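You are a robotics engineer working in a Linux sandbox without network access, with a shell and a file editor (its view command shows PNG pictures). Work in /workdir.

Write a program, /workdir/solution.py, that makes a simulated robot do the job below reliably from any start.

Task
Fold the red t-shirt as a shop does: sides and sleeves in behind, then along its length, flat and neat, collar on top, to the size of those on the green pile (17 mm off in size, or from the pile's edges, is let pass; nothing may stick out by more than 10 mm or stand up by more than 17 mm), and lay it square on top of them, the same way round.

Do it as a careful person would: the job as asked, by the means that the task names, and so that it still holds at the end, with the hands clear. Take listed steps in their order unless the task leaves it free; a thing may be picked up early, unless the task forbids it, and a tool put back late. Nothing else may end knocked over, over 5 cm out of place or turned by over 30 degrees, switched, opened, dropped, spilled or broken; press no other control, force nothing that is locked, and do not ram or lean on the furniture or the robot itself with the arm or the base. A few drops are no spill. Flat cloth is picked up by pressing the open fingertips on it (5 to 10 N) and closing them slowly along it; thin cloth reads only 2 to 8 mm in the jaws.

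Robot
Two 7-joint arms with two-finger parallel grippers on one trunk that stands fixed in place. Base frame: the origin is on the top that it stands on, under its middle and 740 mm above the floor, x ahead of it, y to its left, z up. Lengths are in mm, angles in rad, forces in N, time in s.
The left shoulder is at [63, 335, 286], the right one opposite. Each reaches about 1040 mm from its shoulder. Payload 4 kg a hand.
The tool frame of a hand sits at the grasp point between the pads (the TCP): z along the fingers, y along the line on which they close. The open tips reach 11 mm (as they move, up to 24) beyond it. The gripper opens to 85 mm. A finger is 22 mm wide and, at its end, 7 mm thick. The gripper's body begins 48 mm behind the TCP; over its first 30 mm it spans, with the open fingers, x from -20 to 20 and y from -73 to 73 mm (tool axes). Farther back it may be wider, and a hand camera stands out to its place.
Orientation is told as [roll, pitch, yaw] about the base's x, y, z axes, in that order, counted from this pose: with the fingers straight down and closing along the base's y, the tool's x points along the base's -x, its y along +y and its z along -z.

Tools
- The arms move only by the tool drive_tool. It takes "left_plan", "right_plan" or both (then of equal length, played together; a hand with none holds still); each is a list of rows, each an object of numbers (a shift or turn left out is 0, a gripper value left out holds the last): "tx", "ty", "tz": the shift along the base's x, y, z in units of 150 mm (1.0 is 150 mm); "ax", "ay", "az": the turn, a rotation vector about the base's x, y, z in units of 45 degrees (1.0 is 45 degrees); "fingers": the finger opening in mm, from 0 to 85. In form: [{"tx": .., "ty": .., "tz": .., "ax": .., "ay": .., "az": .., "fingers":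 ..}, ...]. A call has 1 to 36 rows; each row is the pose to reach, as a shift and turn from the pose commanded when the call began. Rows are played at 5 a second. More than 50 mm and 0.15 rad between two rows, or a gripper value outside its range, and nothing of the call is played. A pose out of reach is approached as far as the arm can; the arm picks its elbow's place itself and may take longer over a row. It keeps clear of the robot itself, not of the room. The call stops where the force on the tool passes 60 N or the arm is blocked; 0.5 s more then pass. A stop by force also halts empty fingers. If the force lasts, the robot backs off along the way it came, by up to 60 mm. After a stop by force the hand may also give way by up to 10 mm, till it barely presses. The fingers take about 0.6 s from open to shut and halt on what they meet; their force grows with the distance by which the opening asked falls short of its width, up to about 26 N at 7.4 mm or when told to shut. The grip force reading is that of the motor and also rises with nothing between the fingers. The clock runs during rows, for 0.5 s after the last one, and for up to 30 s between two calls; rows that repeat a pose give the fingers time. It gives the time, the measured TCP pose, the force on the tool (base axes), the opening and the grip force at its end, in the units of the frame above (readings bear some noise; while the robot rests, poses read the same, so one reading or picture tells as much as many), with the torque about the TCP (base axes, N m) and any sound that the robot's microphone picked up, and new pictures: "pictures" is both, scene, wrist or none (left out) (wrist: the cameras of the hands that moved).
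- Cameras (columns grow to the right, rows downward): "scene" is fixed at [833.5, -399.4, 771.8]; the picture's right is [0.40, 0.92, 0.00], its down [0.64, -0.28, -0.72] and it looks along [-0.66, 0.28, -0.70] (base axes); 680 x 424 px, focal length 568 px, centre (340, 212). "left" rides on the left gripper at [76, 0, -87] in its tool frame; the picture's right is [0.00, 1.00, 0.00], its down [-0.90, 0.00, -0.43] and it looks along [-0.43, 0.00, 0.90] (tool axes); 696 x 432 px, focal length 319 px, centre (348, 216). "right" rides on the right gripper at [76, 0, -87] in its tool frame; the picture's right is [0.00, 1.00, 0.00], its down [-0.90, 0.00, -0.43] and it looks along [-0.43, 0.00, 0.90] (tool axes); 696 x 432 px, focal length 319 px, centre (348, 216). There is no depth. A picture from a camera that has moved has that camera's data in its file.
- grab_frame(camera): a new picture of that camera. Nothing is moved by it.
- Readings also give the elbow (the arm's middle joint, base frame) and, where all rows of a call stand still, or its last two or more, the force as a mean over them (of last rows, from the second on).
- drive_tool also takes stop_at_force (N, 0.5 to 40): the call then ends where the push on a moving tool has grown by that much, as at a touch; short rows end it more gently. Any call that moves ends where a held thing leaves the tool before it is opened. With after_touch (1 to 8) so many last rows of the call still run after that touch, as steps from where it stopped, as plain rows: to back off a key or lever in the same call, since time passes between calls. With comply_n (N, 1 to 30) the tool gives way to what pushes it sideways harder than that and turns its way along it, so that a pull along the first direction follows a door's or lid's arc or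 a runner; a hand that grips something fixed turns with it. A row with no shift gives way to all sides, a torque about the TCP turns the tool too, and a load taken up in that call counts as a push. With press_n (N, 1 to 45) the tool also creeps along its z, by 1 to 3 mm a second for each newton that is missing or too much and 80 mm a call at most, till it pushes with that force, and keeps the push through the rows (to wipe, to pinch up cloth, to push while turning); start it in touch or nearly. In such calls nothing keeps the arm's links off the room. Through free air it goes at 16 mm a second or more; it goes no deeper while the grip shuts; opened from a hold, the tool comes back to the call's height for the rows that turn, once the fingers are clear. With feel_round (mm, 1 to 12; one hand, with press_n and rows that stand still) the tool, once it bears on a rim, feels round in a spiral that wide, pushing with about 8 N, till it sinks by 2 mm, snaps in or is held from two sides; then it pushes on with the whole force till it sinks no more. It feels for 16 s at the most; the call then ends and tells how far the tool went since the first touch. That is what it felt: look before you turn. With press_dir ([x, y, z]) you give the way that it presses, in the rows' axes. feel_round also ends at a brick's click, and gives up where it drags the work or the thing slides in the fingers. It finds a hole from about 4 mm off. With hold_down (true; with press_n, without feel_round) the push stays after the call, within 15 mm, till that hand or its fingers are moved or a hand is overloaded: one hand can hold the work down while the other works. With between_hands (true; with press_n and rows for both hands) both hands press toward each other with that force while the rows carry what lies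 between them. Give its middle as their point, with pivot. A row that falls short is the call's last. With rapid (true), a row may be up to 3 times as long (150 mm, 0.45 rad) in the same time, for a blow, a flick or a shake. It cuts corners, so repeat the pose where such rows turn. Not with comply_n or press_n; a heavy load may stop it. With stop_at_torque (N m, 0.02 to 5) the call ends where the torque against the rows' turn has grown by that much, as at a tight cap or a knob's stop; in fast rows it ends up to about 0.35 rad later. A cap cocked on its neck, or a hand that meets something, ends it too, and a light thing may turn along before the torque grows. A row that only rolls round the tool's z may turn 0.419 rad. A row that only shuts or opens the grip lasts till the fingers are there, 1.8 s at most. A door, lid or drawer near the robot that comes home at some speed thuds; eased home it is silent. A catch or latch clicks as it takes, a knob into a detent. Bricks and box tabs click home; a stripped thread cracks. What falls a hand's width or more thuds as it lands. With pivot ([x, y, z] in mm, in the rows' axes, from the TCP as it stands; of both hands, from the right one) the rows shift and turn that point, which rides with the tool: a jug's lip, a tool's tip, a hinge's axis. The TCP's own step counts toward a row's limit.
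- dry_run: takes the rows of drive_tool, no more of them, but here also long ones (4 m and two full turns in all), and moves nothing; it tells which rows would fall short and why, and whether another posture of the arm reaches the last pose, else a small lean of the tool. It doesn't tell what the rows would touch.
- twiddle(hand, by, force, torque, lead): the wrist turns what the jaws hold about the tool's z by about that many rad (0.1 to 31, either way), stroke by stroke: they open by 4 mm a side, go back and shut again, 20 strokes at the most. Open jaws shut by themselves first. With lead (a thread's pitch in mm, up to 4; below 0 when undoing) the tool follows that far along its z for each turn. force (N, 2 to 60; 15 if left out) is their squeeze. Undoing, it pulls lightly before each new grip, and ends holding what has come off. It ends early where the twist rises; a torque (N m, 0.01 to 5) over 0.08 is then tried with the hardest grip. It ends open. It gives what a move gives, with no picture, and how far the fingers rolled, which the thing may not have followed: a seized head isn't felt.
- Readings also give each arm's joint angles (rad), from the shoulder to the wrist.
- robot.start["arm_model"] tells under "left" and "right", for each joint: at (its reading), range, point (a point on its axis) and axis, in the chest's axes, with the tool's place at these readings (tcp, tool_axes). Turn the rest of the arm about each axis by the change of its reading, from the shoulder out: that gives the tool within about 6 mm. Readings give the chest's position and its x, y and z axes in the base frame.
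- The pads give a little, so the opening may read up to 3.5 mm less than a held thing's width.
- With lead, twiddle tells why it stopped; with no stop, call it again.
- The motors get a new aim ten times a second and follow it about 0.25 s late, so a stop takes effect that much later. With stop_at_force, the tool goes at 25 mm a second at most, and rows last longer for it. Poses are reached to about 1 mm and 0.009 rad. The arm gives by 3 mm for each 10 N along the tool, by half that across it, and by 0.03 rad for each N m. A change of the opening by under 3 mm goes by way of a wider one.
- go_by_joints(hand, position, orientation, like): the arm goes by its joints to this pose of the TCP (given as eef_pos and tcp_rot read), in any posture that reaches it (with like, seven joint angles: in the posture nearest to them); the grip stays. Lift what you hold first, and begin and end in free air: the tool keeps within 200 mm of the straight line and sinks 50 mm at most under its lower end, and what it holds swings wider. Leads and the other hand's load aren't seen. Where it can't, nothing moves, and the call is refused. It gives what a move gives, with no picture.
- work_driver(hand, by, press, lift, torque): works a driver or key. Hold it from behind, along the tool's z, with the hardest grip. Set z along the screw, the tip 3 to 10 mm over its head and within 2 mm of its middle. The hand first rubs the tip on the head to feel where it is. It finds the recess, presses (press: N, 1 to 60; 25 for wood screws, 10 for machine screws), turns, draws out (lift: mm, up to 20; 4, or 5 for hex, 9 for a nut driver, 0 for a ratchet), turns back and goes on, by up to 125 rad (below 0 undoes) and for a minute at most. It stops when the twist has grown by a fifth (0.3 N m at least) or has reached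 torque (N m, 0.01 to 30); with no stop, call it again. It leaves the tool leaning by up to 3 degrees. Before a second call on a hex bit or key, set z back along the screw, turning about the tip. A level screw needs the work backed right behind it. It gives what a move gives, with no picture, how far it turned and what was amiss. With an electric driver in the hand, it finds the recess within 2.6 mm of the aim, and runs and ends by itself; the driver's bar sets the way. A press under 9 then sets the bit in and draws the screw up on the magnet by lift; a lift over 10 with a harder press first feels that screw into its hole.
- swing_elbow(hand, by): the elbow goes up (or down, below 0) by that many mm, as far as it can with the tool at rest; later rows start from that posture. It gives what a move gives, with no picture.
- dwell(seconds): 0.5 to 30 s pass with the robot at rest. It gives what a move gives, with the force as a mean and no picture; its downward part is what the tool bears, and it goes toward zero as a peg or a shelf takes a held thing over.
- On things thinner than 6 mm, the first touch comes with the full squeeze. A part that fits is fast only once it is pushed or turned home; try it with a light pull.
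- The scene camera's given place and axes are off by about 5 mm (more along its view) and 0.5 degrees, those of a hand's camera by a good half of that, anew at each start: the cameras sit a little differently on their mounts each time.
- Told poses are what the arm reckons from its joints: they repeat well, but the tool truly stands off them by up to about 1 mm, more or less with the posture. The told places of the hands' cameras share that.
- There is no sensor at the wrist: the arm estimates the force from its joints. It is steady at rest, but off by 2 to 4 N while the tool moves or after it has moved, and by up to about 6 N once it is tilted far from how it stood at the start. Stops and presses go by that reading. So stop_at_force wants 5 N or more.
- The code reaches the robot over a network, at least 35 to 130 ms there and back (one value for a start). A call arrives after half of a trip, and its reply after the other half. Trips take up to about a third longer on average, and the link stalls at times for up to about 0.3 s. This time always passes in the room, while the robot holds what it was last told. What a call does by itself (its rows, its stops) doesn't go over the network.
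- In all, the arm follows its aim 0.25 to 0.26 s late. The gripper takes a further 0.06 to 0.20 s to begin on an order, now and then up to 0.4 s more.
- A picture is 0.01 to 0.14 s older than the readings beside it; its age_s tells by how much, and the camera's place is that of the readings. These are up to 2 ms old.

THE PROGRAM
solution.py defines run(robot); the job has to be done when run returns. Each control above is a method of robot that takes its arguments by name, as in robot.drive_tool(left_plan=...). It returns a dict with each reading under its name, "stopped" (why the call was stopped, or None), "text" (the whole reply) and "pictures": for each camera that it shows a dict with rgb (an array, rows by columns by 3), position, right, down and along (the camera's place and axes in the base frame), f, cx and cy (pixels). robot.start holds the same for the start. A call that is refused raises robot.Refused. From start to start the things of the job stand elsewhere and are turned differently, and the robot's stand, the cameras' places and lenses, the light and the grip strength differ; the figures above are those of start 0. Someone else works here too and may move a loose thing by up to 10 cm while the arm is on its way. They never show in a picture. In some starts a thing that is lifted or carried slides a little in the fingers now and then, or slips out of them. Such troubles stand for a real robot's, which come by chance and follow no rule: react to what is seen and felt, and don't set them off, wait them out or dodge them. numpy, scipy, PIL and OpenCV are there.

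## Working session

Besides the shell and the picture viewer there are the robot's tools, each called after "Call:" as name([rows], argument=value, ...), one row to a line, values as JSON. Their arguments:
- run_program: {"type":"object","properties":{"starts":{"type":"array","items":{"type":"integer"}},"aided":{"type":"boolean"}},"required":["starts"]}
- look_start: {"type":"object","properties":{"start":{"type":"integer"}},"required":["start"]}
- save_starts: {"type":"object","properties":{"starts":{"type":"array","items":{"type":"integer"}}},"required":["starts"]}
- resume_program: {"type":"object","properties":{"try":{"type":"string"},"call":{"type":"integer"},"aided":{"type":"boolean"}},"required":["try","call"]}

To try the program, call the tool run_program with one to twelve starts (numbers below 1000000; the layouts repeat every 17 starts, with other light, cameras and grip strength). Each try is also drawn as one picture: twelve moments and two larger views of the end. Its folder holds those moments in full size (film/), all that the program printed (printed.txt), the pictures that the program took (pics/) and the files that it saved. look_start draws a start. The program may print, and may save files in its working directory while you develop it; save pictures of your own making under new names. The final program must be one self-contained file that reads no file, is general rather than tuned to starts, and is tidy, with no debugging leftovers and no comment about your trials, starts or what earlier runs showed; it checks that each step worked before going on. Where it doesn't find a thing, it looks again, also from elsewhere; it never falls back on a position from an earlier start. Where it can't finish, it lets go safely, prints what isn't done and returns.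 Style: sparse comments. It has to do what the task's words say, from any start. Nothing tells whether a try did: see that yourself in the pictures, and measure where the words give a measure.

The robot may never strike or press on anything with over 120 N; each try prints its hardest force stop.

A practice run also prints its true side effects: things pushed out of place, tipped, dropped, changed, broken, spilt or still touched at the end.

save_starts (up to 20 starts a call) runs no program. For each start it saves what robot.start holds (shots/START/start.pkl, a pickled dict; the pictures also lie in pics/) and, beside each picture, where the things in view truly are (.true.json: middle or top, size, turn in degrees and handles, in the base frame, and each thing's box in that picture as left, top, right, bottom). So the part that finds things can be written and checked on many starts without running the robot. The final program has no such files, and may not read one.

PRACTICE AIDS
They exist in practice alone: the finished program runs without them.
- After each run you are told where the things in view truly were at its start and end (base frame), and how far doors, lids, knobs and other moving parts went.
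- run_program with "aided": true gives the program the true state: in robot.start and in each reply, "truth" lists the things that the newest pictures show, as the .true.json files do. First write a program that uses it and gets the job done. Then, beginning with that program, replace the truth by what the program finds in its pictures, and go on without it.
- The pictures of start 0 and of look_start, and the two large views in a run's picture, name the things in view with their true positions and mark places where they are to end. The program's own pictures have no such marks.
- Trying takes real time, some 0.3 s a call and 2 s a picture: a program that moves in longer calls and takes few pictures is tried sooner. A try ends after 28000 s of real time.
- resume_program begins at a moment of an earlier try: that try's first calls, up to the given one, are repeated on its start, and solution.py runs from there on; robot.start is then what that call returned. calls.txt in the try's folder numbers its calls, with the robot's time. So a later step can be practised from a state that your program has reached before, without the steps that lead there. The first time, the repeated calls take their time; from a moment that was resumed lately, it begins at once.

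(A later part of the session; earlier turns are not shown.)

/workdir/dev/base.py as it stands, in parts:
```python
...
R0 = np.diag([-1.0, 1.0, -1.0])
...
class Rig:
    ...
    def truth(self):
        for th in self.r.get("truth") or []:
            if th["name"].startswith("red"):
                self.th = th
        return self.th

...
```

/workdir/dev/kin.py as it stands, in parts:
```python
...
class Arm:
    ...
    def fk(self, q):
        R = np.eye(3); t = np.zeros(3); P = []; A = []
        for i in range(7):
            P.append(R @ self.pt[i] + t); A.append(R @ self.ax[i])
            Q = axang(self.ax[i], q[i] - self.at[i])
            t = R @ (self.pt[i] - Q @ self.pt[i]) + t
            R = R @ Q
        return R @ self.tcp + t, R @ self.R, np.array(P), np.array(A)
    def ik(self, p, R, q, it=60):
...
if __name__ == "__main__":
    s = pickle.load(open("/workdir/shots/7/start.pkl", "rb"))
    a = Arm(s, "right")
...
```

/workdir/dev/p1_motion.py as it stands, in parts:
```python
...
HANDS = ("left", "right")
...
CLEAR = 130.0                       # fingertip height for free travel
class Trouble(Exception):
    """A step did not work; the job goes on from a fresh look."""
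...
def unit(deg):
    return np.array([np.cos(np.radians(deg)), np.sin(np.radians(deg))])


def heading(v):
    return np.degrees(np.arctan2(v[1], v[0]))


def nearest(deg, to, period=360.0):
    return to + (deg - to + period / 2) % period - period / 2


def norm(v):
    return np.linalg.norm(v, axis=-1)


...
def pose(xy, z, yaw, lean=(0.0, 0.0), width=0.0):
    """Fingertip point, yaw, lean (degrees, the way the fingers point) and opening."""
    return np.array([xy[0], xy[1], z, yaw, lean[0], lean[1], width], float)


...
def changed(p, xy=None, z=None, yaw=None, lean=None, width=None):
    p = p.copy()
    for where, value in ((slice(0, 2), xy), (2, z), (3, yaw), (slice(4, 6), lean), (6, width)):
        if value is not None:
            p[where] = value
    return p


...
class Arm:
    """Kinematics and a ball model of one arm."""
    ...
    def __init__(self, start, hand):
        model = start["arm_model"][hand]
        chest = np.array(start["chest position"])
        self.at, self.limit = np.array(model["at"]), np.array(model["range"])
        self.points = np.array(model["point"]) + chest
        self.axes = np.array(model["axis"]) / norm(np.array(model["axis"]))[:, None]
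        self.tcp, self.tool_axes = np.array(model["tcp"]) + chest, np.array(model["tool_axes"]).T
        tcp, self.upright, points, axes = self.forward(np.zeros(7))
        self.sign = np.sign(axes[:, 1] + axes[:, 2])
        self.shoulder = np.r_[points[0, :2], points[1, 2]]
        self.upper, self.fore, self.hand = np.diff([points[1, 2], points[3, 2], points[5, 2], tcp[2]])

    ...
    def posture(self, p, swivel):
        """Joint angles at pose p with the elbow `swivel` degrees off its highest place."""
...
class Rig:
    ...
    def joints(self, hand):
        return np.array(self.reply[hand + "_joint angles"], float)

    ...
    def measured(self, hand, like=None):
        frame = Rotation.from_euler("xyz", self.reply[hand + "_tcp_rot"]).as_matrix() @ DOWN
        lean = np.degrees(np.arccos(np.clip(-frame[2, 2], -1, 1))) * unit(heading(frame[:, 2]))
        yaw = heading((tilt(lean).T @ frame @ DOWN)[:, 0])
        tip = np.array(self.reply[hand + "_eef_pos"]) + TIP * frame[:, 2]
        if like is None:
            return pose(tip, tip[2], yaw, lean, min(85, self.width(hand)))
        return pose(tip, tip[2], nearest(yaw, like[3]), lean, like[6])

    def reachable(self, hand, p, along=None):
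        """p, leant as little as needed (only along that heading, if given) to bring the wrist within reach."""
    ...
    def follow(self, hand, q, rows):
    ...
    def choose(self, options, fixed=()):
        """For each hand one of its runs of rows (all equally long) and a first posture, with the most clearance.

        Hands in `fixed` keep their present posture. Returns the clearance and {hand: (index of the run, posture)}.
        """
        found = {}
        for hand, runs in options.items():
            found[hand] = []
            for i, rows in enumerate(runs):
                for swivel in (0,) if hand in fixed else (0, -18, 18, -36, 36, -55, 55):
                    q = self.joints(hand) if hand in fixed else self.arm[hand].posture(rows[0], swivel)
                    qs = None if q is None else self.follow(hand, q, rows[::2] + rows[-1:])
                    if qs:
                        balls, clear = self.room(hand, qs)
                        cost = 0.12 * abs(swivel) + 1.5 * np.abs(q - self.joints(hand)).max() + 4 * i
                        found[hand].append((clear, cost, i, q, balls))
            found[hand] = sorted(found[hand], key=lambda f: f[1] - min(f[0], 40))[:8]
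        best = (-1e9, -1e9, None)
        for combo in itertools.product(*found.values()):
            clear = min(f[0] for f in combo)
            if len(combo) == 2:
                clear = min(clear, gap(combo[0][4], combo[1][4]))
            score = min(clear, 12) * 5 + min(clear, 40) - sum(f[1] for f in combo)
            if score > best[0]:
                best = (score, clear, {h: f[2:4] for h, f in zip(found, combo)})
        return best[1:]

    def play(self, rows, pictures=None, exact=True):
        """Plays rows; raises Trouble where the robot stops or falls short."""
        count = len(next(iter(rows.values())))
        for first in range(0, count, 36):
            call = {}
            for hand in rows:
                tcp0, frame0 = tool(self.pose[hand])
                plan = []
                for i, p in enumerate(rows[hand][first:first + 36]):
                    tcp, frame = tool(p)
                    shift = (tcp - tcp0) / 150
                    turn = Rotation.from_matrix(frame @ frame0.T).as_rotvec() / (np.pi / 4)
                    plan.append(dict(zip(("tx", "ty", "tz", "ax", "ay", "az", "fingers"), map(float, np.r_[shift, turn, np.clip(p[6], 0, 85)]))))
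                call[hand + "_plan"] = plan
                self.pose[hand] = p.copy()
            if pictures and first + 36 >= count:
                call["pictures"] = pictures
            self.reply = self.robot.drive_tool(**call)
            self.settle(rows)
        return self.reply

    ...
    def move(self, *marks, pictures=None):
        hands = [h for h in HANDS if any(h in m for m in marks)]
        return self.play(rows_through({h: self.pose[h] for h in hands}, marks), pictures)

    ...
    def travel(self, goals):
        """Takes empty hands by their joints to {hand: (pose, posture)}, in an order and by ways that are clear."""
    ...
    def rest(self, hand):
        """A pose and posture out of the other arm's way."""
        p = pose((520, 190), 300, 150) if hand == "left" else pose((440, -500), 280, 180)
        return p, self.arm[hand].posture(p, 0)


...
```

```bash
cd /workdir; python3 - <<'EOF'
s=open('dev/p1_motion.py').read()
s=s.replace('''        """For each hand one of its runs of rows (all equally long) and a first posture, with the most clearance.

        Hands in `fixed` keep their present posture. Returns the clearance and {hand: (index of the run, posture)}.
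        """''','''        """For each hand one of its paths (all equally long) and a first posture, with the most clearance.

        Hands in `fixed` keep their present posture. Returns the clearance and {hand: (index of the path, posture)}.
        """''')
s=s.replace('''        for hand, runs in options.items():
            found[hand] = []
            for i, rows in enumerate(runs):
''','''        for hand, paths in options.items():
            found[hand] = []
            for i, path in enumerate(paths):
                rows = path[:1] + [a + (b - a) * t for a, b in zip(path, path[1:]) for t in (1 / 3, 2 / 3, 1)]
''').replace("self.follow(hand, q, rows[::2] + rows[-1:])","self.follow(hand, q, rows)").replace(" + 4 * i\n"," + 2 * i\n")
open('dev/p1_motion.py','w').write(s)
EOF
cat > dev/p2_see.py <<'EOF'


# ---------------------------------------------------------------- pictures

ORIGIN = np.array([-20, -640])      # base x, y of a map's first row and column; 1 mm a cell
SHAPE = (660, 1100)
FINGER = np.array([(112, 258), (150, 258), (205, 310), (260, 352), (360, 370), (360, 440), (140, 440), (96, 305)])


def project(picture, points):
    v = np.asarray(points, float) - picture["position"]
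    depth = np.maximum(v @ np.asarray(picture["along"]), 1e-3)
    return (picture["cx"] + picture["f"] * (v @ np.asarray(picture["right"])) / depth,
            picture["cy"] + picture["f"] * (v @ np.asarray(picture["down"])) / depth, depth)


def cells(mask):
    return np.argwhere(mask) + ORIGIN


def largest(mask):
    count, labels, stats, _ = cv2.connectedComponentsWithStats(mask.astype(np.uint8))
    return labels == 1 + np.argmax(stats[1:, 4]) if count > 1 else mask.astype(bool)


def disc(radius):
    return cv2.getStructuringElement(cv2.MORPH_ELLIPSE, (2 * radius + 1,) * 2)


def opened(mask, radius):
    return cv2.morphologyEx(mask.astype(np.uint8), cv2.MORPH_OPEN, disc(radius)).astype(bool)


class Map:
    """A picture laid out on the level plane at height z."""

    def __init__(self, picture, z, hidden=None):
        self.picture, self.z = picture, z
        x, y = np.meshgrid(*(o + np.arange(n) for o, n in zip(ORIGIN, SHAPE)), indexing="ij")
        u, v, _ = project(picture, np.stack([x, y, np.full(SHAPE, z)], -1))
        u, v = (np.clip(w - 0.5, -9, 2000).astype(np.float32) for w in (u, v))
        rgb = cv2.GaussianBlur(np.asarray(picture["rgb"], np.float32), (0, 0), 0.7)
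        self.rgb = cv2.remap(rgb, u, v, cv2.INTER_LINEAR)
        free = np.ones(rgb.shape[:2], np.uint8) if hidden is None else 1 - hidden
        self.seen = cv2.remap(free, u, v, cv2.INTER_NEAREST).astype(bool)

    def red(self):
        r, g, b = self.rgb.transpose(2, 0, 1)
        return (r > 1.5 * g + 4) & (r > 1.45 * b + 4) & (g - b < 0.25 * (r - b))

    def shirt(self):
        return ndimage.binary_fill_holes(largest(opened(self.red(), 2)))
EOF
cat > dev/p3_exp.py <<'EOF'


class Job(Rig):
    def look(self, hand, xy, z, yaws=(180,), plane=5.0, fixed=()):
        paths = [[self.reachable(hand, pose(xy, z, yaw, -20 * unit(yaw), 85))] for yaw in yaws]
        self.approach({hand: paths}, fixed)
        self.move({hand: changed(self.pose[hand], width=85), "rows": 2}, pictures="wrist")
        return Map(self.reply["pictures"][hand], plane)

    def approach(self, options, fixed=()):
        """Chooses among the paths and takes the free hands to their beginning; an idle hand stays or gets out of the way."""
        n = len(next(iter(options.values()))[0])
        idle = [h for h in HANDS if h not in options]
        trial = dict(options, **{h: [[self.pose[h]] * n] for h in idle})
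        clear, chosen = self.choose(trial, list(fixed) + idle)
        if idle and idle[0] not in fixed and clear < 25:
            trial[idle[0]] = [[self.rest(idle[0])[0]] * n]
            clear, chosen = self.choose(trial, fixed)
            idle = []
        print("approach clear %.0f" % clear, chosen)
        if clear < -12:
            raise Trouble("out of reach")
        paths = {h: trial[h][chosen[h][0]] for h in trial}
        self.travel({h: (paths[h][0], chosen[h][1]) for h in paths if h not in fixed and h not in idle})
        return {h: paths[h] for h in options}

    def pinch(self, spots, press=1.0):
        self.move({h: changed(p, z=p[2] + 45) for h, p in spots.items()}, {**{h: changed(p, z=p[2] + 45) for h, p in spots.items()}, "rows": 1}, pictures="wrist")
        self.move({h: changed(p, z=p[2] + 8) for h, p in spots.items()}, {h: changed(p, z=p[2] - press) for h, p in spots.items()})
        self.move({**{h: changed(p, z=p[2] - press + 2, width=0) for h, p in spots.items()}, "rows": 5},
                  {**{h: changed(p, z=p[2] - press + 3, width=0) for h, p in spots.items()}, "rows": 2})

    def release(self, hands, away=None):
        self.move({**{h: changed(self.pose[h], z=self.pose[h][2] + 1, width=45) for h in hands}, "rows": 2},
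                  {**{h: changed(self.pose[h], z=self.pose[h][2] + 2, width=45) for h in hands}, "rows": 1},
                  {h: self.reachable(h, changed(self.pose[h], z=CLEAR, width=45)) for h in hands})

    def survey(self):
        return self.look("right", (310, -200), 510)


def tip_of(mask, score):
    pts = cells(mask)
    tip = pts[np.argmax(score(pts))]
    u = tip - pts[norm(pts - tip) < 45].mean(0)
    return tip, u / norm(u)


def run(robot):
    g = Job(robot)
    var = robot.var
    view = g.survey()
    heap = opened(view.shirt(), 15)
    c = cells(heap).mean(0)
    tip, u = tip_of(heap, lambda p: norm(p - c) * (1 if var != 5 else ((p - c)[:, 1] < 0)))
    print("tip", tip, u)
    at = tip - 18 * u
    paths = []
    for yaw in (nearest(heading(u), 180, 180) + k for k in (0, 180, -180)):
        end = nearest(90, yaw + nearest(-90 - heading(u), 0), 180)
        for end in (end, end - 180):
            paths.append([g.reachable("right", p, a) for p, a in ((pose(at, CLEAR, yaw, width=44), yaw), (pose(at, 0, yaw, width=44), yaw), (pose(at + [40, 0], 140, yaw), None),
                      (pose((340, -45), 490, end, (0, 20)), None), (pose((345, -70), 400, end, (0, 20)), None), (pose((400, -490), 35, end, (0, 15)), None))])
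    path = g.approach({"right": paths})["right"]
    g.pinch({"right": path[1]})
    g.move({"right": path[2]}, {"right": path[3]}, {"right": path[3], "rows": 2}, *({"right": p} for p in path[4:]))
    view = g.look("left", (390, -90), 280, yaws=(180, 90), fixed=["right"])
    hand = g.pose["right"][:2]
    tip, u = tip_of(view.shirt(), lambda p: norm(p - hand))
    if var in (3, 4):
        h2 = np.array(robot.shirt()["own_corners"][1][:2])
        tip, u = tip_of(view.shirt(), lambda p: p[:, 1] - 2 * norm(p - h2))
    at = tip - 18 * u
    span = norm(np.r_[at, 0] - g.pose["right"][:3]) + (10 if var in (1, 4) else 0)
    print("tip", tip, u, "span", span)
    yc = -170
    stations = [(400, 300), (490, 370), (480, 290), (220, 45)] if var != 2 else [(300, 300), (230, 370), (230, 290), (490, 45)]
    def side(h, yaw):
        s = 1 if h == "left" else -1
        return [g.reachable(h, pose((x, yc + s * span / 2), z, yaw, (0, -s * 20))) for x, z in stations]
    left = [[pose(at, CLEAR, yaw, width=44), pose(at, 0, yaw, width=44), pose(at, 60, yaw)] + side("left", nearest(90, yaw, 180)) for yaw in (nearest(heading(u), 90, 180), nearest(heading(u), 270, 180))]
    right = [[g.pose["right"]] * 2 + [changed(g.pose["right"], z=70)] + side("right", g.pose["right"][3])]
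    paths = g.approach({"left": left, "right": right}, ["right"])
    g.pinch({"left": paths["left"][1]})
    marks = [{h: paths[h][i] for h in HANDS} for i in range(2, 7)]
    g.move(*marks[:3], pictures="both")
    g.move(*marks[3:])
    g.release(HANDS)
    view = g.survey()
    own = np.array(robot.shirt()["own_corners"])[:, :2]
    print("hem", norm(own[0] - own[1]))
    if norm(own[0] - own[1]) < 270:
        return
    e = (own[1] - own[0]) / norm(own[1] - own[0])
    up = np.array([-e[1], e[0]]); up *= np.sign((cells(view.shirt()).mean(0) - own[0]) @ up)
    grab = {"right": own[0] + 14 * e + 4 * up, "left": own[1] - 14 * e + 4 * up}
    span = norm(grab["left"] - grab["right"])
    stations = [((340, -80), 420, 60), ((260, -15), 430, 20), ((260, -15), 385, 15), ((345, -200), 190, 15), ((345, -385), 10, 15)]
    opts = {}
    for h in HANDS:
        s = 1 if h == "left" else -1
        opts[h] = []
        for yaw in (nearest(heading(e), 180, 180) + k for k in (0, 180, -180)):
            path = [g.reachable(h, pose(grab[h], z, yaw, width=w), heading(e)) for z, w in ((CLEAR, 36), (0, 36), (70, 0))]
            path[2][:2] += 50 * up
            path += [g.reachable(h, pose(np.array(c) + s * span / 2 * unit(a), z, yaw + a - heading(e))) for c, z, a in stations]
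            opts[h].append(path)
    paths = g.approach(opts)
    g.pinch({h: paths[h][1] for h in HANDS})
    marks = [{h: paths[h][i] for h in HANDS} for i in range(2, 8)]
    g.move(*marks[:3], pictures="both")
    g.move(*marks[3:], pictures="both")
    g.release(HANDS)
    view = g.survey()
    g.look("right", (300, -120), 250)
EOF
cat > dev/wrap.py <<'EOF'
import os, sys, time, json, pickle, traceback
import numpy as np
np.set_printoptions(precision=1, suppress=True, linewidth=200)
class Logged:
    def __init__(self, robot, var):
        self._r, self.var, self.start, self.Refused = robot, var, robot.start, robot.Refused
        self.t0 = time.time(); self.n = 0; self.truth = {}; self.note(robot.start)
    def note(self, r):
        for th in r.get("truth") or []:
            self.truth[th["name"]] = th
    def shirt(self):
        return self.truth["red t-shirt"]
    def __getattr__(self, name):
        f = getattr(self._r, name)
        def call(**kw):
            r = f(**kw); self.n += 1; self.note(r)
            if name == "dry_run": print("#%d dry" % self.n, r["text"]); return r
            hands = [h for h in ("left", "right") if h + "_plan" in kw or kw.get("hand") == h]
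            s = "#%d %s t%.1f r%.0f" % (self.n, name[:5], r.get("time", 0), time.time() - self.t0)
            for h in hands:
                s += " | %s %s F%s w%.1f/%.0f" % (h[0], np.round(r[h + "_eef_pos"]).astype(int).tolist(), np.round(r[h + "_force"]).astype(int).tolist(), r[h + "_width"], r[h + "_finger_force"])
            if r.get("pictures"): s += " pics:" + ",".join(r["pictures"])
            if r.get("stopped"): s += " STOPPED " + r["stopped"]
            for line in r.get("text", "").split("\n"):
                if "leant" in line or "out of reach" in line or ("sound" in line) or "heard" in line or "would" in line or "left the" in line: s += " !! " + line
            print(s)
            th = [t for t in r.get("truth") or [] if t["name"] == "red t-shirt"]
            if th and str(th) != getattr(self, "_last", None) and any(r[h + "_width"] < 20 or r[h + "_eef_pos"][2] < 170 for h in hands):
                self._last = str(th); t = th[0]
                print("      T", np.array(t.get("own_corners", []), int).tolist(), "neck", t.get("neck"), "top", t.get("top_z"), "open", t.get("lies_open"), {k: v for k, v in t.items() if k not in ("own_corners", "neck", "top_z", "lies_open", "name", "corners", "centre")})
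            sys.stdout.flush()
            return r
        return call
def wrapped(run, robot, variants):
    s = int(os.getcwd().split("start")[-1].split("_")[0]) if "start" in os.getcwd() else getattr(robot, "s", 0)
    out = sys.stdout
    if "start" in os.getcwd(): sys.stdout = open("log.txt", "w")
    try:
        run(Logged(robot, variants.get(s, 0)))
    except Exception:
        traceback.print_exc(file=sys.stdout); print(traceback.format_exc()[-300:], file=out)
    finally:
        sys.stdout.flush(); sys.stdout = out
EOF
cat > dev/build.sh <<'EOF'
#!/bin/bash
# usage: build.sh "variants dict" parts...
v="$1"; shift
cd /workdir/dev; cat "$@" > /workdir/solution.py
cat >> /workdir/solution.py <<EOT


_run = run
def run(robot):
    import sys
    sys.path.insert(0, "/workdir/dev")
    from wrap import wrapped
    wrapped(_run, robot, $v)
EOT
EOF
chmod +x dev/build.sh
cat > dev/mock.py <<'EOF'
import pickle, json, numpy as np, sys, cv2
sys.path.insert(0, "/workdir")
from kin import *
class Refused(Exception): pass
class Mock:
    """kinematics only; pictures are flat polygons drawn on the table by a script"""
    Refused = Refused
    def __init__(self, s, scene=None):
        self.s = s; self.scene = scene; self.npic = 0
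        self.start = pickle.load(open(f"/workdir/shots/{s}/start.pkl", "rb"))
        self.truth = self.start["truth"] = json.load(open(f"/workdir/shots/{s}/pics/000_scene.true.json"))["things"]
        self.arm = {h: Arm(self.start, h) for h in ("left", "right")}
        self.q = {h: np.array(self.start[h + "_joint angles"]) for h in self.arm}
        self.cmd = {h: self.arm[h].fk(self.q[h])[:2] for h in self.arm}
        self.t = 0; self.w = {h: 85 for h in self.arm}; self.opens = 0
    def cam(self, h):
        x, R, _, _ = self.arm[h].fk(self.q[h])
        return dict(position=x + R @ [76, 0, -87], right=R @ [0, 1, 0], down=R @ [-.9024, 0, -.4308], along=R @ [-.4308, 0, .9024], f=318.8, cx=348., cy=216.)
    def reply(self, cams=()):
        r = dict(self.start); r["time"] = self.t; r["text"] = ""
        for h in self.arm:
            x, R, P, A = self.arm[h].fk(self.q[h])
            r[h + "_eef_pos"] = x; r[h + "_tcp_rot"] = Rot.from_matrix(R @ R0).as_euler("xyz"); r[h + "_joint angles"] = self.q[h].tolist(); r[h+"_width"]=max(3.5,self.w[h])
            if P[3, 1] > 372 or P[5, 1] > 385: print("   !! WALL", h, P[3], P[5])
        r["pictures"] = {}
        for c in cams:
            p = self.cam(c); p["rgb"] = self.scene(self, p); r["pictures"][c] = p
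        r["truth"] = self.truth
        return r
    def drive_tool(self, left_plan=None, right_plan=None, rapid=False, pictures=None, **kw):
        for h, plan in (("left", left_plan), ("right", right_plan)):
            if not plan: continue
            assert len(plan) <= 36
            p0, Ra = self.cmd[h]; pl, Rl = p0, Ra
            for i, row in enumerate(plan):
                p = p0 + 150 * np.array([row.get(k, 0) for k in ("tx", "ty", "tz")])
                R = Rot.from_rotvec(np.pi / 4 * np.array([row.get(k, 0) for k in ("ax", "ay", "az")])).as_matrix() @ Ra
                k = 3 if rapid else 1
                assert np.linalg.norm(p - pl) <= 50 * k and np.linalg.norm(Rot.from_matrix(R @ Rl.T).as_rotvec()) <= .15 * k, (h, i, p - pl)
                pl, Rl = p, R
                self.q[h], e, f = self.arm[h].ik(p, R, self.q[h])
                w = row.get("fingers", self.w[h])
                if self.w[h] == 0 and w > 0: self.opens += 1
                self.w[h] = w
                if e > 2 or f > .02: print("   !! short", h, i, p, round(e), round(f, 2), np.round(self.q[h], 2).tolist())
                P = self.arm[h].fk(self.q[h])[2]
                if P[3, 1] > 372 or P[5, 1] > 385: print("   !! WALL", h, P[3], P[5])
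            self.cmd[h] = p, R
        self.t += .6 + .2 * len(left_plan or right_plan)
        return self.reply([h for h, p in (("left", left_plan), ("right", right_plan)) if p] if pictures else ())
    def go_by_joints(self, hand, position, orientation, like):
        R = Rot.from_euler("xyz", orientation).as_matrix() @ R0
        q, e, f = self.arm[hand].ik(np.array(position), R, like)
        self.t += 1.2 + 1.5 * np.abs(q - self.q[hand]).max(); self.q[hand] = q; self.cmd[hand] = np.array(position), R
        return self.reply()
    def grab_frame(self, camera): self.t += .1; return self.reply([camera])
    def dwell(self, seconds): self.t += seconds; return self.reply()
def draw(p, polys):
    im = np.full((432, 696, 3), 150, np.uint8)
    for poly, z, col in polys:
        v = np.c_[poly, np.full(len(poly), z)] - p["position"]; d = np.maximum(v @ p["along"], 1)
        uv = np.c_[p["cx"] + p["f"] * (v @ p["right"]) / d, p["cy"] + p["f"] * (v @ p["down"]) / d]
        cv2.fillPoly(im, [np.clip(uv, -1e4, 1e4).round().astype(np.int32)], col)
    return im
EOF
cat > dev/t1.py <<'EOF'
from mock import *
import solution
def scene(m,p):
    th=[t for t in m.truth if t['name'].startswith('red')][0]
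    if m.opens>=2:
        th['own_corners']=[[470,-320,0],[470,-20,0],[0,0,0],[0,0,0]] if int(sys.argv[1])!=12 else [[230,-320,0],[230,-20,0],[0,0,0],[0,0,0]]
        return draw(p,[(np.array([[470,-320],[470,-20],[220,0],[220,-360]]) if int(sys.argv[1])!=12 else np.array([[230,-320],[230,-20],[480,0],[480,-360]]),3,(180,50,50))])
    if m.w['right']==0: return draw(p,[(np.array([[400,-490],[330,-200],[370,-90],[430,-200]]),3,(180,50,50))])
    return draw(p,[(np.array(th['corners'])[:,:2],3,(180,50,50))])
solution.run(Mock(int(sys.argv[1]),scene))
EOF
dev/build.sh "{7:0, 4:1, 12:2, 6:3, 9:4, 16:5, 2:0, 14:1}" p1_motion.py p2_see.py p3_exp.py; cd dev; python3 t1.py 7 | grep -v "   T"| cut -c1-220
```

```text
approach clear 89 {'right': (0, array([ 0.8, -0.2,  0. ,  1.4,  0.2,  1.7, -0.7])), 'left': (0, array([ 0.3,  0.6, -0.4,  1. ,  0.2,  1.5,  2.5]))}
#1 go_by t3.9 r0 | r [302, -200, 533] F[0, 0, 0] w85.0/0
#2 drive t4.9 r0 | r [302, -200, 533] F[0, 0, 0] w85.0/0 pics:right
tip [116 -30] [-1.   0.3]
approach clear 38 {'right': (0, array([ 1.3,  0.2,  0. ,  2.2, -0. ,  0.7, -1.6])), 'left': (0, array([ 0.3,  0.6, -0.4,  1. ,  0.2,  1.5,  2.5]))}
#3 go_by t7.6 r1 | r [133, -35, 154] F[0, 0, 0] w85.0/0
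#4 drive t8.8 r1 | r [133, -35, 69] F[0, 0, 0] w44.0/0 pics:right
#5 drive t9.8 r1 | r [133, -35, 23] F[0, 0, 0] w44.0/0
#6 drive t11.8 r1 | r [133, -35, 26] F[0, 0, 0] w3.5/0
#7 drive t19.2 r1 | r [400, -496, 58] F[0, 0, 0] w3.5/0
approach clear 57 {'left': (1, array([ 0.7,  0.4,  0. ,  1.5, -0.3,  1.1,  0.9])), 'right': (0, array([-0.2,  0.7,  0.6,  2. , -0.7,  0.9,  2.8]))}
#8 go_by t22.7 r1 | l [390, -82, 303] F[0, 0, 0] w85.0/0
#9 drive t23.7 r1 | l [390, -82, 303] F[0, 0, 0] w85.0/0 pics:left
tip [368 -92] [-0.1  1. ] span 382.89796201210686
approach clear 18 {'left': (0, array([1. , 0.7, 0. , 1.4, 0. , 1.1, 0.5])), 'right': (0, array([-0.2,  0.7,  0.6,  2. , -0.7,  0.9,  2.8]))}
#10 go_by t25.6 r2 | l [370, -110, 154] F[0, 0, 0] w85.0/0
#11 drive t26.8 r2 | l [370, -110, 69] F[0, 0, 0] w44.0/0 pics:left
#12 drive t27.8 r2 | l [370, -110, 23] F[0, 0, 0] w44.0/0
#13 drive t29.8 r2 | l [370, -110, 26] F[0, 0, 0] w3.5/0
#14 drive t32.6 r2 | l [490, 30, 393] F[0, 0, 0] w3.5/0 | r [490, -370, 393] F[0, 0, 0] w3.5/0 pics:left,right
#15 drive t35.2 r2 | l [220, 29, 68] F[0, 0, 0] w3.5/0 | r [224, -370, 67] F[0, 0, 0] w3.5/0
#16 drive t36.8 r2 | l [220, 29, 153] F[0, 0, 0] w45.0/0 | r [224, -370, 152] F[0, 0, 0] w45.0/0
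approach clear 58 {'right': (0, array([ 0.8, -0.2,  0. ,  1.4,  0.2,  1.7, -0.7])), 'left': (0, array([ 0.8,  0.2, -0.1,  2.3, -0.4,  0.4,  1.1]))}
#17 go_by t42.9 r2 | r [302, -200, 533] F[0, 0, 0] w45.0/0
#18 drive t43.9 r2 | r [302, -200, 533] F[0, 0, 0] w85.0/0 pics:right
hem 300.0
approach clear 2 {'left': (0, array([0.7, 0.7, 0. , 1.4, 0. , 1.1, 0.8])), 'right': (1, array([-0.7,  0.9, -1.4,  1.8,  0.9,  1.3,  0.6]))}
#19 go_by t47.4 r3 | r [466, -306, 154] F[0, 0, 0] w85.0/0
#20 go_by t50.0 r3 | l [466, -34, 154] F[0, 0, 0] w45.0/0
#21 drive t51.2 r3 | l [466, -34, 69] F[0, 0, 0] w36.0/0 | r [466, -306, 69] F[0, 0, 0] w36.0/0 pics:left,right
#22 drive t52.2 r3 | l [466, -34, 23] F[0, 0, 0] w36.0/0 | r [466, -306, 23] F[0, 0, 0] w36.0/0
#23 drive t54.2 r3 | l [466, -34, 26] F[0, 0, 0] w3.5/0 | r [466, -306, 26] F[0, 0, 0] w3.5/0
#24 drive t58.0 r3 | l [388, 32, 454] F[0, 0, 0] w3.5/0 | r [132, -62, 454] F[0, 0, 0] w3.5/0 pics:left,right
   !! short right 9 [ 216.5 -329.4  123.8] 6 0.02 [-1.21, 0.6, -1.54, 2.47, 0.65, 0.88, -0.57]
   !! short right 10 [ 217.5 -360.8   93.6] 6 0.02 [-1.23, 0.88, -1.52, 2.47, 0.89, 1.03, -0.72]
#25 drive t61.2 r3 | l [472, -343, 33] F[0, 0, 0] w3.5/0 | r [219, -423, 33] F[0, 0, 0] w3.5/0 pics:left,right
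#26 drive t63.0 r3 | l [472, -342, 152] F[0, 0, 0] w45.0/0 | r [219, -424, 153] F[0, 0, 0] w45.0/0
approach clear 39 {'right': (0, array([ 0.8, -0.2,  0. ,  1.4,  0.2,  1.7, -0.7])), 'left': (0, array([ 1. ,  1.1, -0.2,  0.7,  0.2,  1. ,  1.8]))}
#27 go_by t66.7 r3 | r [440, -500, 304] F[0, 0, 0] w45.0/0
#28 go_by t69.6 r3 | r [302, -200, 533] F[0, 0, 0] w45.0/0
#29 drive t70.6 r3 | r [302, -200, 533] F[0, 0, 0] w85.0/0 pics:right
approach clear 77 {'right': (0, array([ 1. , -0.1,  0. ,  2.1,  0.4,  1. , -1.2])), 'left': (0, array([ 0.3,  0.4,  0. ,  1.3, -0. ,  1.5,  0.2]))}
#30 go_by t74.1 r3 | l [520, 190, 324] F[0, 0, 0] w45.0/0
#31 go_by t76.5 r3 | r [292, -120, 273] F[0, 0, 0] w85.0/0
#32 drive t77.5 r3 | r [292, -120, 273] F[0, 0, 0] w85.0/0 pics:right
```

```bash
cd /workdir; ls; ls dev runs; wc -l dev/*.py; cat dev/p1_motion.py
```

```text
dev
pics
runs
shots
solution.py
start0
dev:
__pycache__
base.py
build.sh
kin.py
mock.py
mont.py
p1_motion.py
p2_see.py
p3_exp.py
t1.py
wrap.py

runs:
002_start7
003_start0
004_start7
005_start0
005_start12
005_start16
005_start7
006_start1
006_start10
006_start11
006_start13
006_start14
006_start2
006_start3
006_start4
006_start5
006_start6
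006_start8
006_start9
  162 dev/base.py
   52 dev/kin.py
   64 dev/mock.py
   14 dev/mont.py
  334 dev/p1_motion.py
   52 dev/p2_see.py
  115 dev/p3_exp.py
   10 dev/t1.py
   43 dev/wrap.py
  846 total
"""Spreads a crumpled t-shirt, folds it as a shop does and lays it on the pile."""
import itertools

import cv2
import numpy as np
from scipy import ndimage, optimize
from scipy.spatial.transform import Rotation

HANDS = ("left", "right")
DOWN = np.diag([-1.0, 1.0, -1.0])
TIP = 24.0                          # shut fingertips beyond the TCP
ROOM_LEFT, ROOM_BACK = 440.0, -190.0  # the arms stay inside these planes
STEP, TURN = 47.0, 8.0              # mm and degrees in one row
CLEAR = 130.0                       # fingertip height for free travel


class Trouble(Exception):
    """A step did not work; the job goes on from a fresh look."""


# ---------------------------------------------------------------- geometry

def unit(deg):
    return np.array([np.cos(np.radians(deg)), np.sin(np.radians(deg))])


def heading(v):
    return np.degrees(np.arctan2(v[1], v[0]))


def nearest(deg, to, period=360.0):
    return to + (deg - to + period / 2) % period - period / 2


def norm(v):
    return np.linalg.norm(v, axis=-1)


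def spin(axis, rad):
    x, y, z = axis
    k = np.array([[0, -z, y], [z, 0, -x], [-y, x, 0]])
    return np.eye(3) + np.sin(rad) * k + (1 - np.cos(rad)) * k @ k


def pose(xy, z, yaw, lean=(0.0, 0.0), width=0.0):
    """Fingertip point, yaw, lean (degrees, the way the fingers point) and opening."""
    return np.array([xy[0], xy[1], z, yaw, lean[0], lean[1], width], float)


def tilt(lean):
    size = norm(lean)
    return spin(np.array([lean[1], -lean[0], 0]) / size, np.radians(size)) if size > 1e-9 else np.eye(3)


def tool(p):
    axes = tilt(p[4:6]) @ spin((0, 0, 1), np.radians(p[3])) @ DOWN
    return p[:3] - TIP * axes[:, 2], axes


def changed(p, xy=None, z=None, yaw=None, lean=None, width=None):
    p = p.copy()
    for where, value in ((slice(0, 2), xy), (2, z), (3, yaw), (slice(4, 6), lean), (6, width)):
        if value is not None:
            p[where] = value
    return p


def rows_through(start, marks):
    """Rows for the hands from `start` through marks, each {hand: pose} with an optional "rows" or "step"."""
    rows = {h: [] for h in start}
    last = dict(start)
    for mark in marks:
        goal = {h: mark.get(h, last[h]) for h in start}
        n = mark.get("rows", 1)
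        for h in start:
            shift = norm(tool(goal[h])[0] - tool(last[h])[0])
            n = max(n, shift / mark.get("step", STEP), norm(goal[h][3:6] - last[h][3:6]) / TURN)
        n = int(np.ceil(n - 1e-6))
        for h in start:
            rows[h] += [last[h] + (goal[h] - last[h]) * (i + 1) / n for i in range(n)]
        last = goal
    return rows


# ---------------------------------------------------------------- arms

class Arm:
    """Kinematics and a ball model of one arm."""
    LINKS = ((0, 1, (0.25, 0.5, 0.75), 52), (0, 1, (1.0,), 70), (1, 2, (0.25, 0.5, 0.75), 52), (1, 2, (1.0,), 58),
             (2, 3, (0.18, 0.36, 0.54, 0.7), 47))
    ON_TOOL = np.array([[68, 0, -90, 27], [52, 0, -160, 44], [-48, 0, -95, 27], [0, 30, -45, 28], [0, -30, -45, 28], [0, 0, 0, 22]], float)

    def __init__(self, start, hand):
        model = start["arm_model"][hand]
        chest = np.array(start["chest position"])
        self.at, self.limit = np.array(model["at"]), np.array(model["range"])
        self.points = np.array(model["point"]) + chest
        self.axes = np.array(model["axis"]) / norm(np.array(model["axis"]))[:, None]
        self.tcp, self.tool_axes = np.array(model["tcp"]) + chest, np.array(model["tool_axes"]).T
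        tcp, self.upright, points, axes = self.forward(np.zeros(7))
        self.sign = np.sign(axes[:, 1] + axes[:, 2])
        self.shoulder = np.r_[points[0, :2], points[1, 2]]
        self.upper, self.fore, self.hand = np.diff([points[1, 2], points[3, 2], points[5, 2], tcp[2]])

    def forward(self, q):
        turn, shift, points, axes = np.eye(3), np.zeros(3), [], []
        for point, axis, angle in zip(self.points, self.axes, q - self.at):
            points.append(turn @ point + shift)
            axes.append(turn @ axis)
            turn = turn @ spin(axis, angle)
            shift = points[-1] - turn @ point
        return turn @ self.tcp + shift, turn @ self.tool_axes, np.array(points), np.array(axes)

    def solve(self, q, p):
        """The least joint motion from q to pose p, as the arm itself moves; None if it falls short."""
        goal, goal_axes = tool(p)
        for _ in range(14):
            tcp, frame, points, axes = self.forward(q)
            d = goal_axes @ frame.T
            miss = np.r_[(goal - tcp) / 300, (d - d.T)[(2, 0, 1), (1, 2, 0)] / 2]
            if np.abs(miss).max() < 3e-3:
                return q
            jac = np.vstack([np.cross(axes, tcp - points).T / 300, axes.T])
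            move = jac.T @ np.linalg.solve(jac @ jac.T + 1e-3 * np.eye(6), miss)
            q = q + move * min(1, 0.3 / np.abs(move).max())
        return None

    def posture(self, p, swivel):
        """Joint angles at pose p with the elbow `swivel` degrees off its highest place."""
        tcp, frame = tool(p)
        reach = tcp - self.hand * frame[:, 2] - self.shoulder
        far = norm(reach)
        along = (far ** 2 + self.upper ** 2 - self.fore ** 2) / (2 * far)
        if abs(along) >= self.upper:
            return None
        reach /= far
        up = np.array([0, 0, 1]) - reach[2] * reach
        up = spin(reach, np.radians(swivel)) @ up / norm(up)
        elbow = along * reach + np.sqrt(self.upper ** 2 - along ** 2) * up
        u, v = elbow / self.upper, (far * reach - elbow) / self.fore
        hinge = np.cross(u, v) / norm(np.cross(u, v))

        def joints(m):
            a, b, c = np.arctan2(m[1, 2], m[0, 2]), np.arccos(np.clip(m[2, 2], -1, 1)), np.arctan2(m[2, 1], -m[2, 0])
            return np.array([a, b, c]), np.array([a - np.pi * np.sign(a), -b, c - np.pi * np.sign(c)])

        first = min(joints(np.c_[np.cross(hinge, u), hinge, u]), key=lambda j: abs(j[0]) + abs(j[2]))
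        last = min(joints(np.c_[np.cross(hinge, v), hinge, v].T @ frame @ self.upright.T), key=lambda j: abs(j[0]))
        return self.solve(self.sign * np.r_[first, np.arccos(u @ v), last], p)

    def balls(self, q):
        tcp, frame, points, _ = self.forward(q)
        knots = (points[1], points[3], points[5], tcp)
        balls = [np.r_[knots[a] + t * (knots[b] - knots[a]), r] for a, b, ts, r in self.LINKS for t in ts]
        return np.vstack([balls, np.c_[tcp + self.ON_TOOL[:, :3] @ frame.T, self.ON_TOOL[:, 3]]])

    def column(self):
        return np.array([[*self.shoulder[:2], z, r] for z, r in ((20, 48), (80, 48), (140, 48), (200, 52), (280, 66))])

    def slack(self, q):
        """Room left in the joints, in mm-like units."""
        return 300 * (np.minimum(q - self.limit[:, 0], self.limit[:, 1] - q).min() - 0.05)


def gap(a, b):
    """Least distance between two sets of balls, row by row."""
    return (norm(a[..., :, None, :3] - b[..., None, :, :3]) - a[..., :, None, 3] - b[..., None, :, 3]).min()


class Rig:
    """Both arms: plans postures that keep clear of the room and of each other, and plays rows."""

    def __init__(self, robot):
        self.robot, self.reply = robot, robot.start
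        self.arm = {h: Arm(robot.start, h) for h in HANDS}
        mast = [[0, 0, 40, 55], [-60, 0, 70, 45]] + [[0, 0, z, 22] for z in range(100, 1000, 40)]
        self.trunk = np.vstack([mast] + [a.column() for a in self.arm.values()])
        self.pose = {h: self.measured(h) for h in HANDS}

    def joints(self, hand):
        return np.array(self.reply[hand + "_joint angles"], float)

    def width(self, hand):
        return self.reply[hand + "_width"]

    def measured(self, hand, like=None):
        frame = Rotation.from_euler("xyz", self.reply[hand + "_tcp_rot"]).as_matrix() @ DOWN
        lean = np.degrees(np.arccos(np.clip(-frame[2, 2], -1, 1))) * unit(heading(frame[:, 2]))
        yaw = heading((tilt(lean).T @ frame @ DOWN)[:, 0])
        tip = np.array(self.reply[hand + "_eef_pos"]) + TIP * frame[:, 2]
        if like is None:
            return pose(tip, tip[2], yaw, lean, min(85, self.width(hand)))
        return pose(tip, tip[2], nearest(yaw, like[3]), lean, like[6])

    def reachable(self, hand, p, along=None):
        """p, leant as little as needed (only along that heading, if given) to bring the wrist within reach."""
        arm = self.arm[hand]
        out = p[:2] - arm.shoulder[:2]
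        way = out / norm(out) if along is None else unit(along)
        for extra in sorted(range(-46, 47, 2), key=abs):
            q = changed(p, lean=p[4:6] + extra * way)
            tcp, frame = tool(q)
            wrist = tcp - arm.hand * frame[:, 2] - arm.shoulder
            if 272 < norm(wrist) < 700 and wrist[:2] @ out > 0:
                return q
        return p

    def room(self, hand, qs):
        """Balls along a run of postures, and the least clearance to joint ends, walls and trunk."""
        arm = self.arm[hand]
        balls = np.array([arm.balls(q) for q in qs])
        return balls, min(min(arm.slack(q) for q in qs) + 10, gap(balls[:, 2:], self.trunk[None]),
                          (ROOM_LEFT - balls[:, 1:, 1] - balls[:, 1:, 3]).min(), (balls[..., 0] - balls[..., 3] - ROOM_BACK).min())

    def follow(self, hand, q, rows):
        qs = []
        for p in rows:
            q = self.arm[hand].solve(q, p)
            if q is None:
                return None
            qs.append(q)
        return qs

    def choose(self, options, fixed=()):
        """For each hand one of its paths (all equally long) and a first posture, with the most clearance.

        Hands in `fixed` keep their present posture. Returns the clearance and {hand: (index of the path, posture)}.
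        """
        found = {}
        for hand, paths in options.items():
            found[hand] = []
            for i, path in enumerate(paths):
                rows = path[:1] + [a + (b - a) * t for a, b in zip(path, path[1:]) for t in (1 / 3, 2 / 3, 1)]
                for swivel in (0,) if hand in fixed else (0, -18, 18, -36, 36, -55, 55):
                    q = self.joints(hand) if hand in fixed else self.arm[hand].posture(rows[0], swivel)
                    qs = None if q is None else self.follow(hand, q, rows)
                    if qs:
                        balls, clear = self.room(hand, qs)
                        cost = 0.12 * abs(swivel) + 1.5 * np.abs(q - self.joints(hand)).max() + 2 * i
                        found[hand].append((clear, cost, i, q, balls))
            found[hand] = sorted(found[hand], key=lambda f: f[1] - min(f[0], 40))[:8]
        best = (-1e9, -1e9, None)
        for combo in itertools.product(*found.values()):
            clear = min(f[0] for f in combo)
            if len(combo) == 2:
                clear = min(clear, gap(combo[0][4], combo[1][4]))
            score = min(clear, 12) * 5 + min(clear, 40) - sum(f[1] for f in combo)
            if score > best[0]:
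                best = (score, clear, {h: f[2:4] for h, f in zip(found, combo)})
        return best[1:]

    def play(self, rows, pictures=None, exact=True):
        """Plays rows; raises Trouble where the robot stops or falls short."""
        count = len(next(iter(rows.values())))
        for first in range(0, count, 36):
            call = {}
            for hand in rows:
                tcp0, frame0 = tool(self.pose[hand])
                plan = []
                for i, p in enumerate(rows[hand][first:first + 36]):
                    tcp, frame = tool(p)
                    shift = (tcp - tcp0) / 150
                    turn = Rotation.from_matrix(frame @ frame0.T).as_rotvec() / (np.pi / 4)
                    plan.append(dict(zip(("tx", "ty", "tz", "ax", "ay", "az", "fingers"), map(float, np.r_[shift, turn, np.clip(p[6], 0, 85)]))))
                call[hand + "_plan"] = plan
                self.pose[hand] = p.copy()
            if pictures and first + 36 >= count:
                call["pictures"] = pictures
            self.reply = self.robot.drive_tool(**call)
            self.settle(rows)
        return self.reply

    def settle(self, hands):
        short = False
        for hand in hands:
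            now = self.measured(hand, self.pose[hand])
            off = norm(now[:3] - self.pose[hand][:3]) > 14 or norm(now[3:6] - self.pose[hand][3:6]) > 5
            if off or self.reply["stopped"]:
                self.pose[hand], short = now, True
        if short:
            raise Trouble("a move fell short: %s" % self.reply["stopped"])

    def move(self, *marks, pictures=None):
        hands = [h for h in HANDS if any(h in m for m in marks)]
        return self.play(rows_through({h: self.pose[h] for h in hands}, marks), pictures)

    def swing_clearance(self, hand, q0, q1, other):
        qs = [q0 + (q1 - q0) * t for t in np.linspace(0, 1, 11)]
        balls, clear = self.room(hand, qs[1:])
        low = (balls[:, -1, 2] - 90).min()
        return min(clear, low, gap(balls, other[None]))

    def travel(self, goals):
        """Takes empty hands by their joints to {hand: (pose, posture)}, in an order and by ways that are clear."""
        low = {h: self.reachable(h, changed(self.pose[h], z=CLEAR)) for h in goals if self.pose[h][2] < CLEAR - 15}
        if low:
            self.move(low)
        now = {h: self.joints(h) for h in HANDS}
        plans = []
        for order in itertools.permutations(goals):
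            for via in itertools.chain(*(itertools.combinations(order, n) for n in range(len(order) + 1))):
                legs = [(h, *self.rest(h)) for h in via] + [(h, *goals[h]) for h in order]
                q, clear = dict(now), 25.0
                for hand, _, to in legs:
                    other = other_hand(hand)
                    clear = min(clear, self.swing_clearance(hand, q[hand], to, self.arm[other].balls(q[other])))
                    q[hand] = to
                plans.append((min(clear, 5) * 10 + clear - 25 * len(via), legs))
                if clear > 5 and not via:
                    break
        for hand, p, q in max(plans, key=lambda plan: plan[0])[1]:
            self.swing(hand, p, q)

    def swing(self, hand, p, q):
        if np.abs(q - self.joints(hand)).max() > 0.03:
            tcp, frame = tool(p)
            try:
                self.reply = self.robot.go_by_joints(hand=hand, position=tcp.tolist(), like=q.tolist(),
                                                     orientation=Rotation.from_matrix(frame @ DOWN).as_euler("xyz").tolist())
            except self.robot.Refused as why:
                raise Trouble("no way for the %s arm: %s" % (hand, why))
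            self.pose[hand] = changed(p, width=self.pose[hand][6])
            self.settle([hand])
        else:
            self.pose[hand][3] = nearest(self.pose[hand][3], p[3])

    def rest(self, hand):
        """A pose and posture out of the other arm's way."""
        p = pose((520, 190), 300, 150) if hand == "left" else pose((440, -500), 280, 180)
        return p, self.arm[hand].posture(p, 0)


def other_hand(hand):
    return HANDS[hand == "left"]
```

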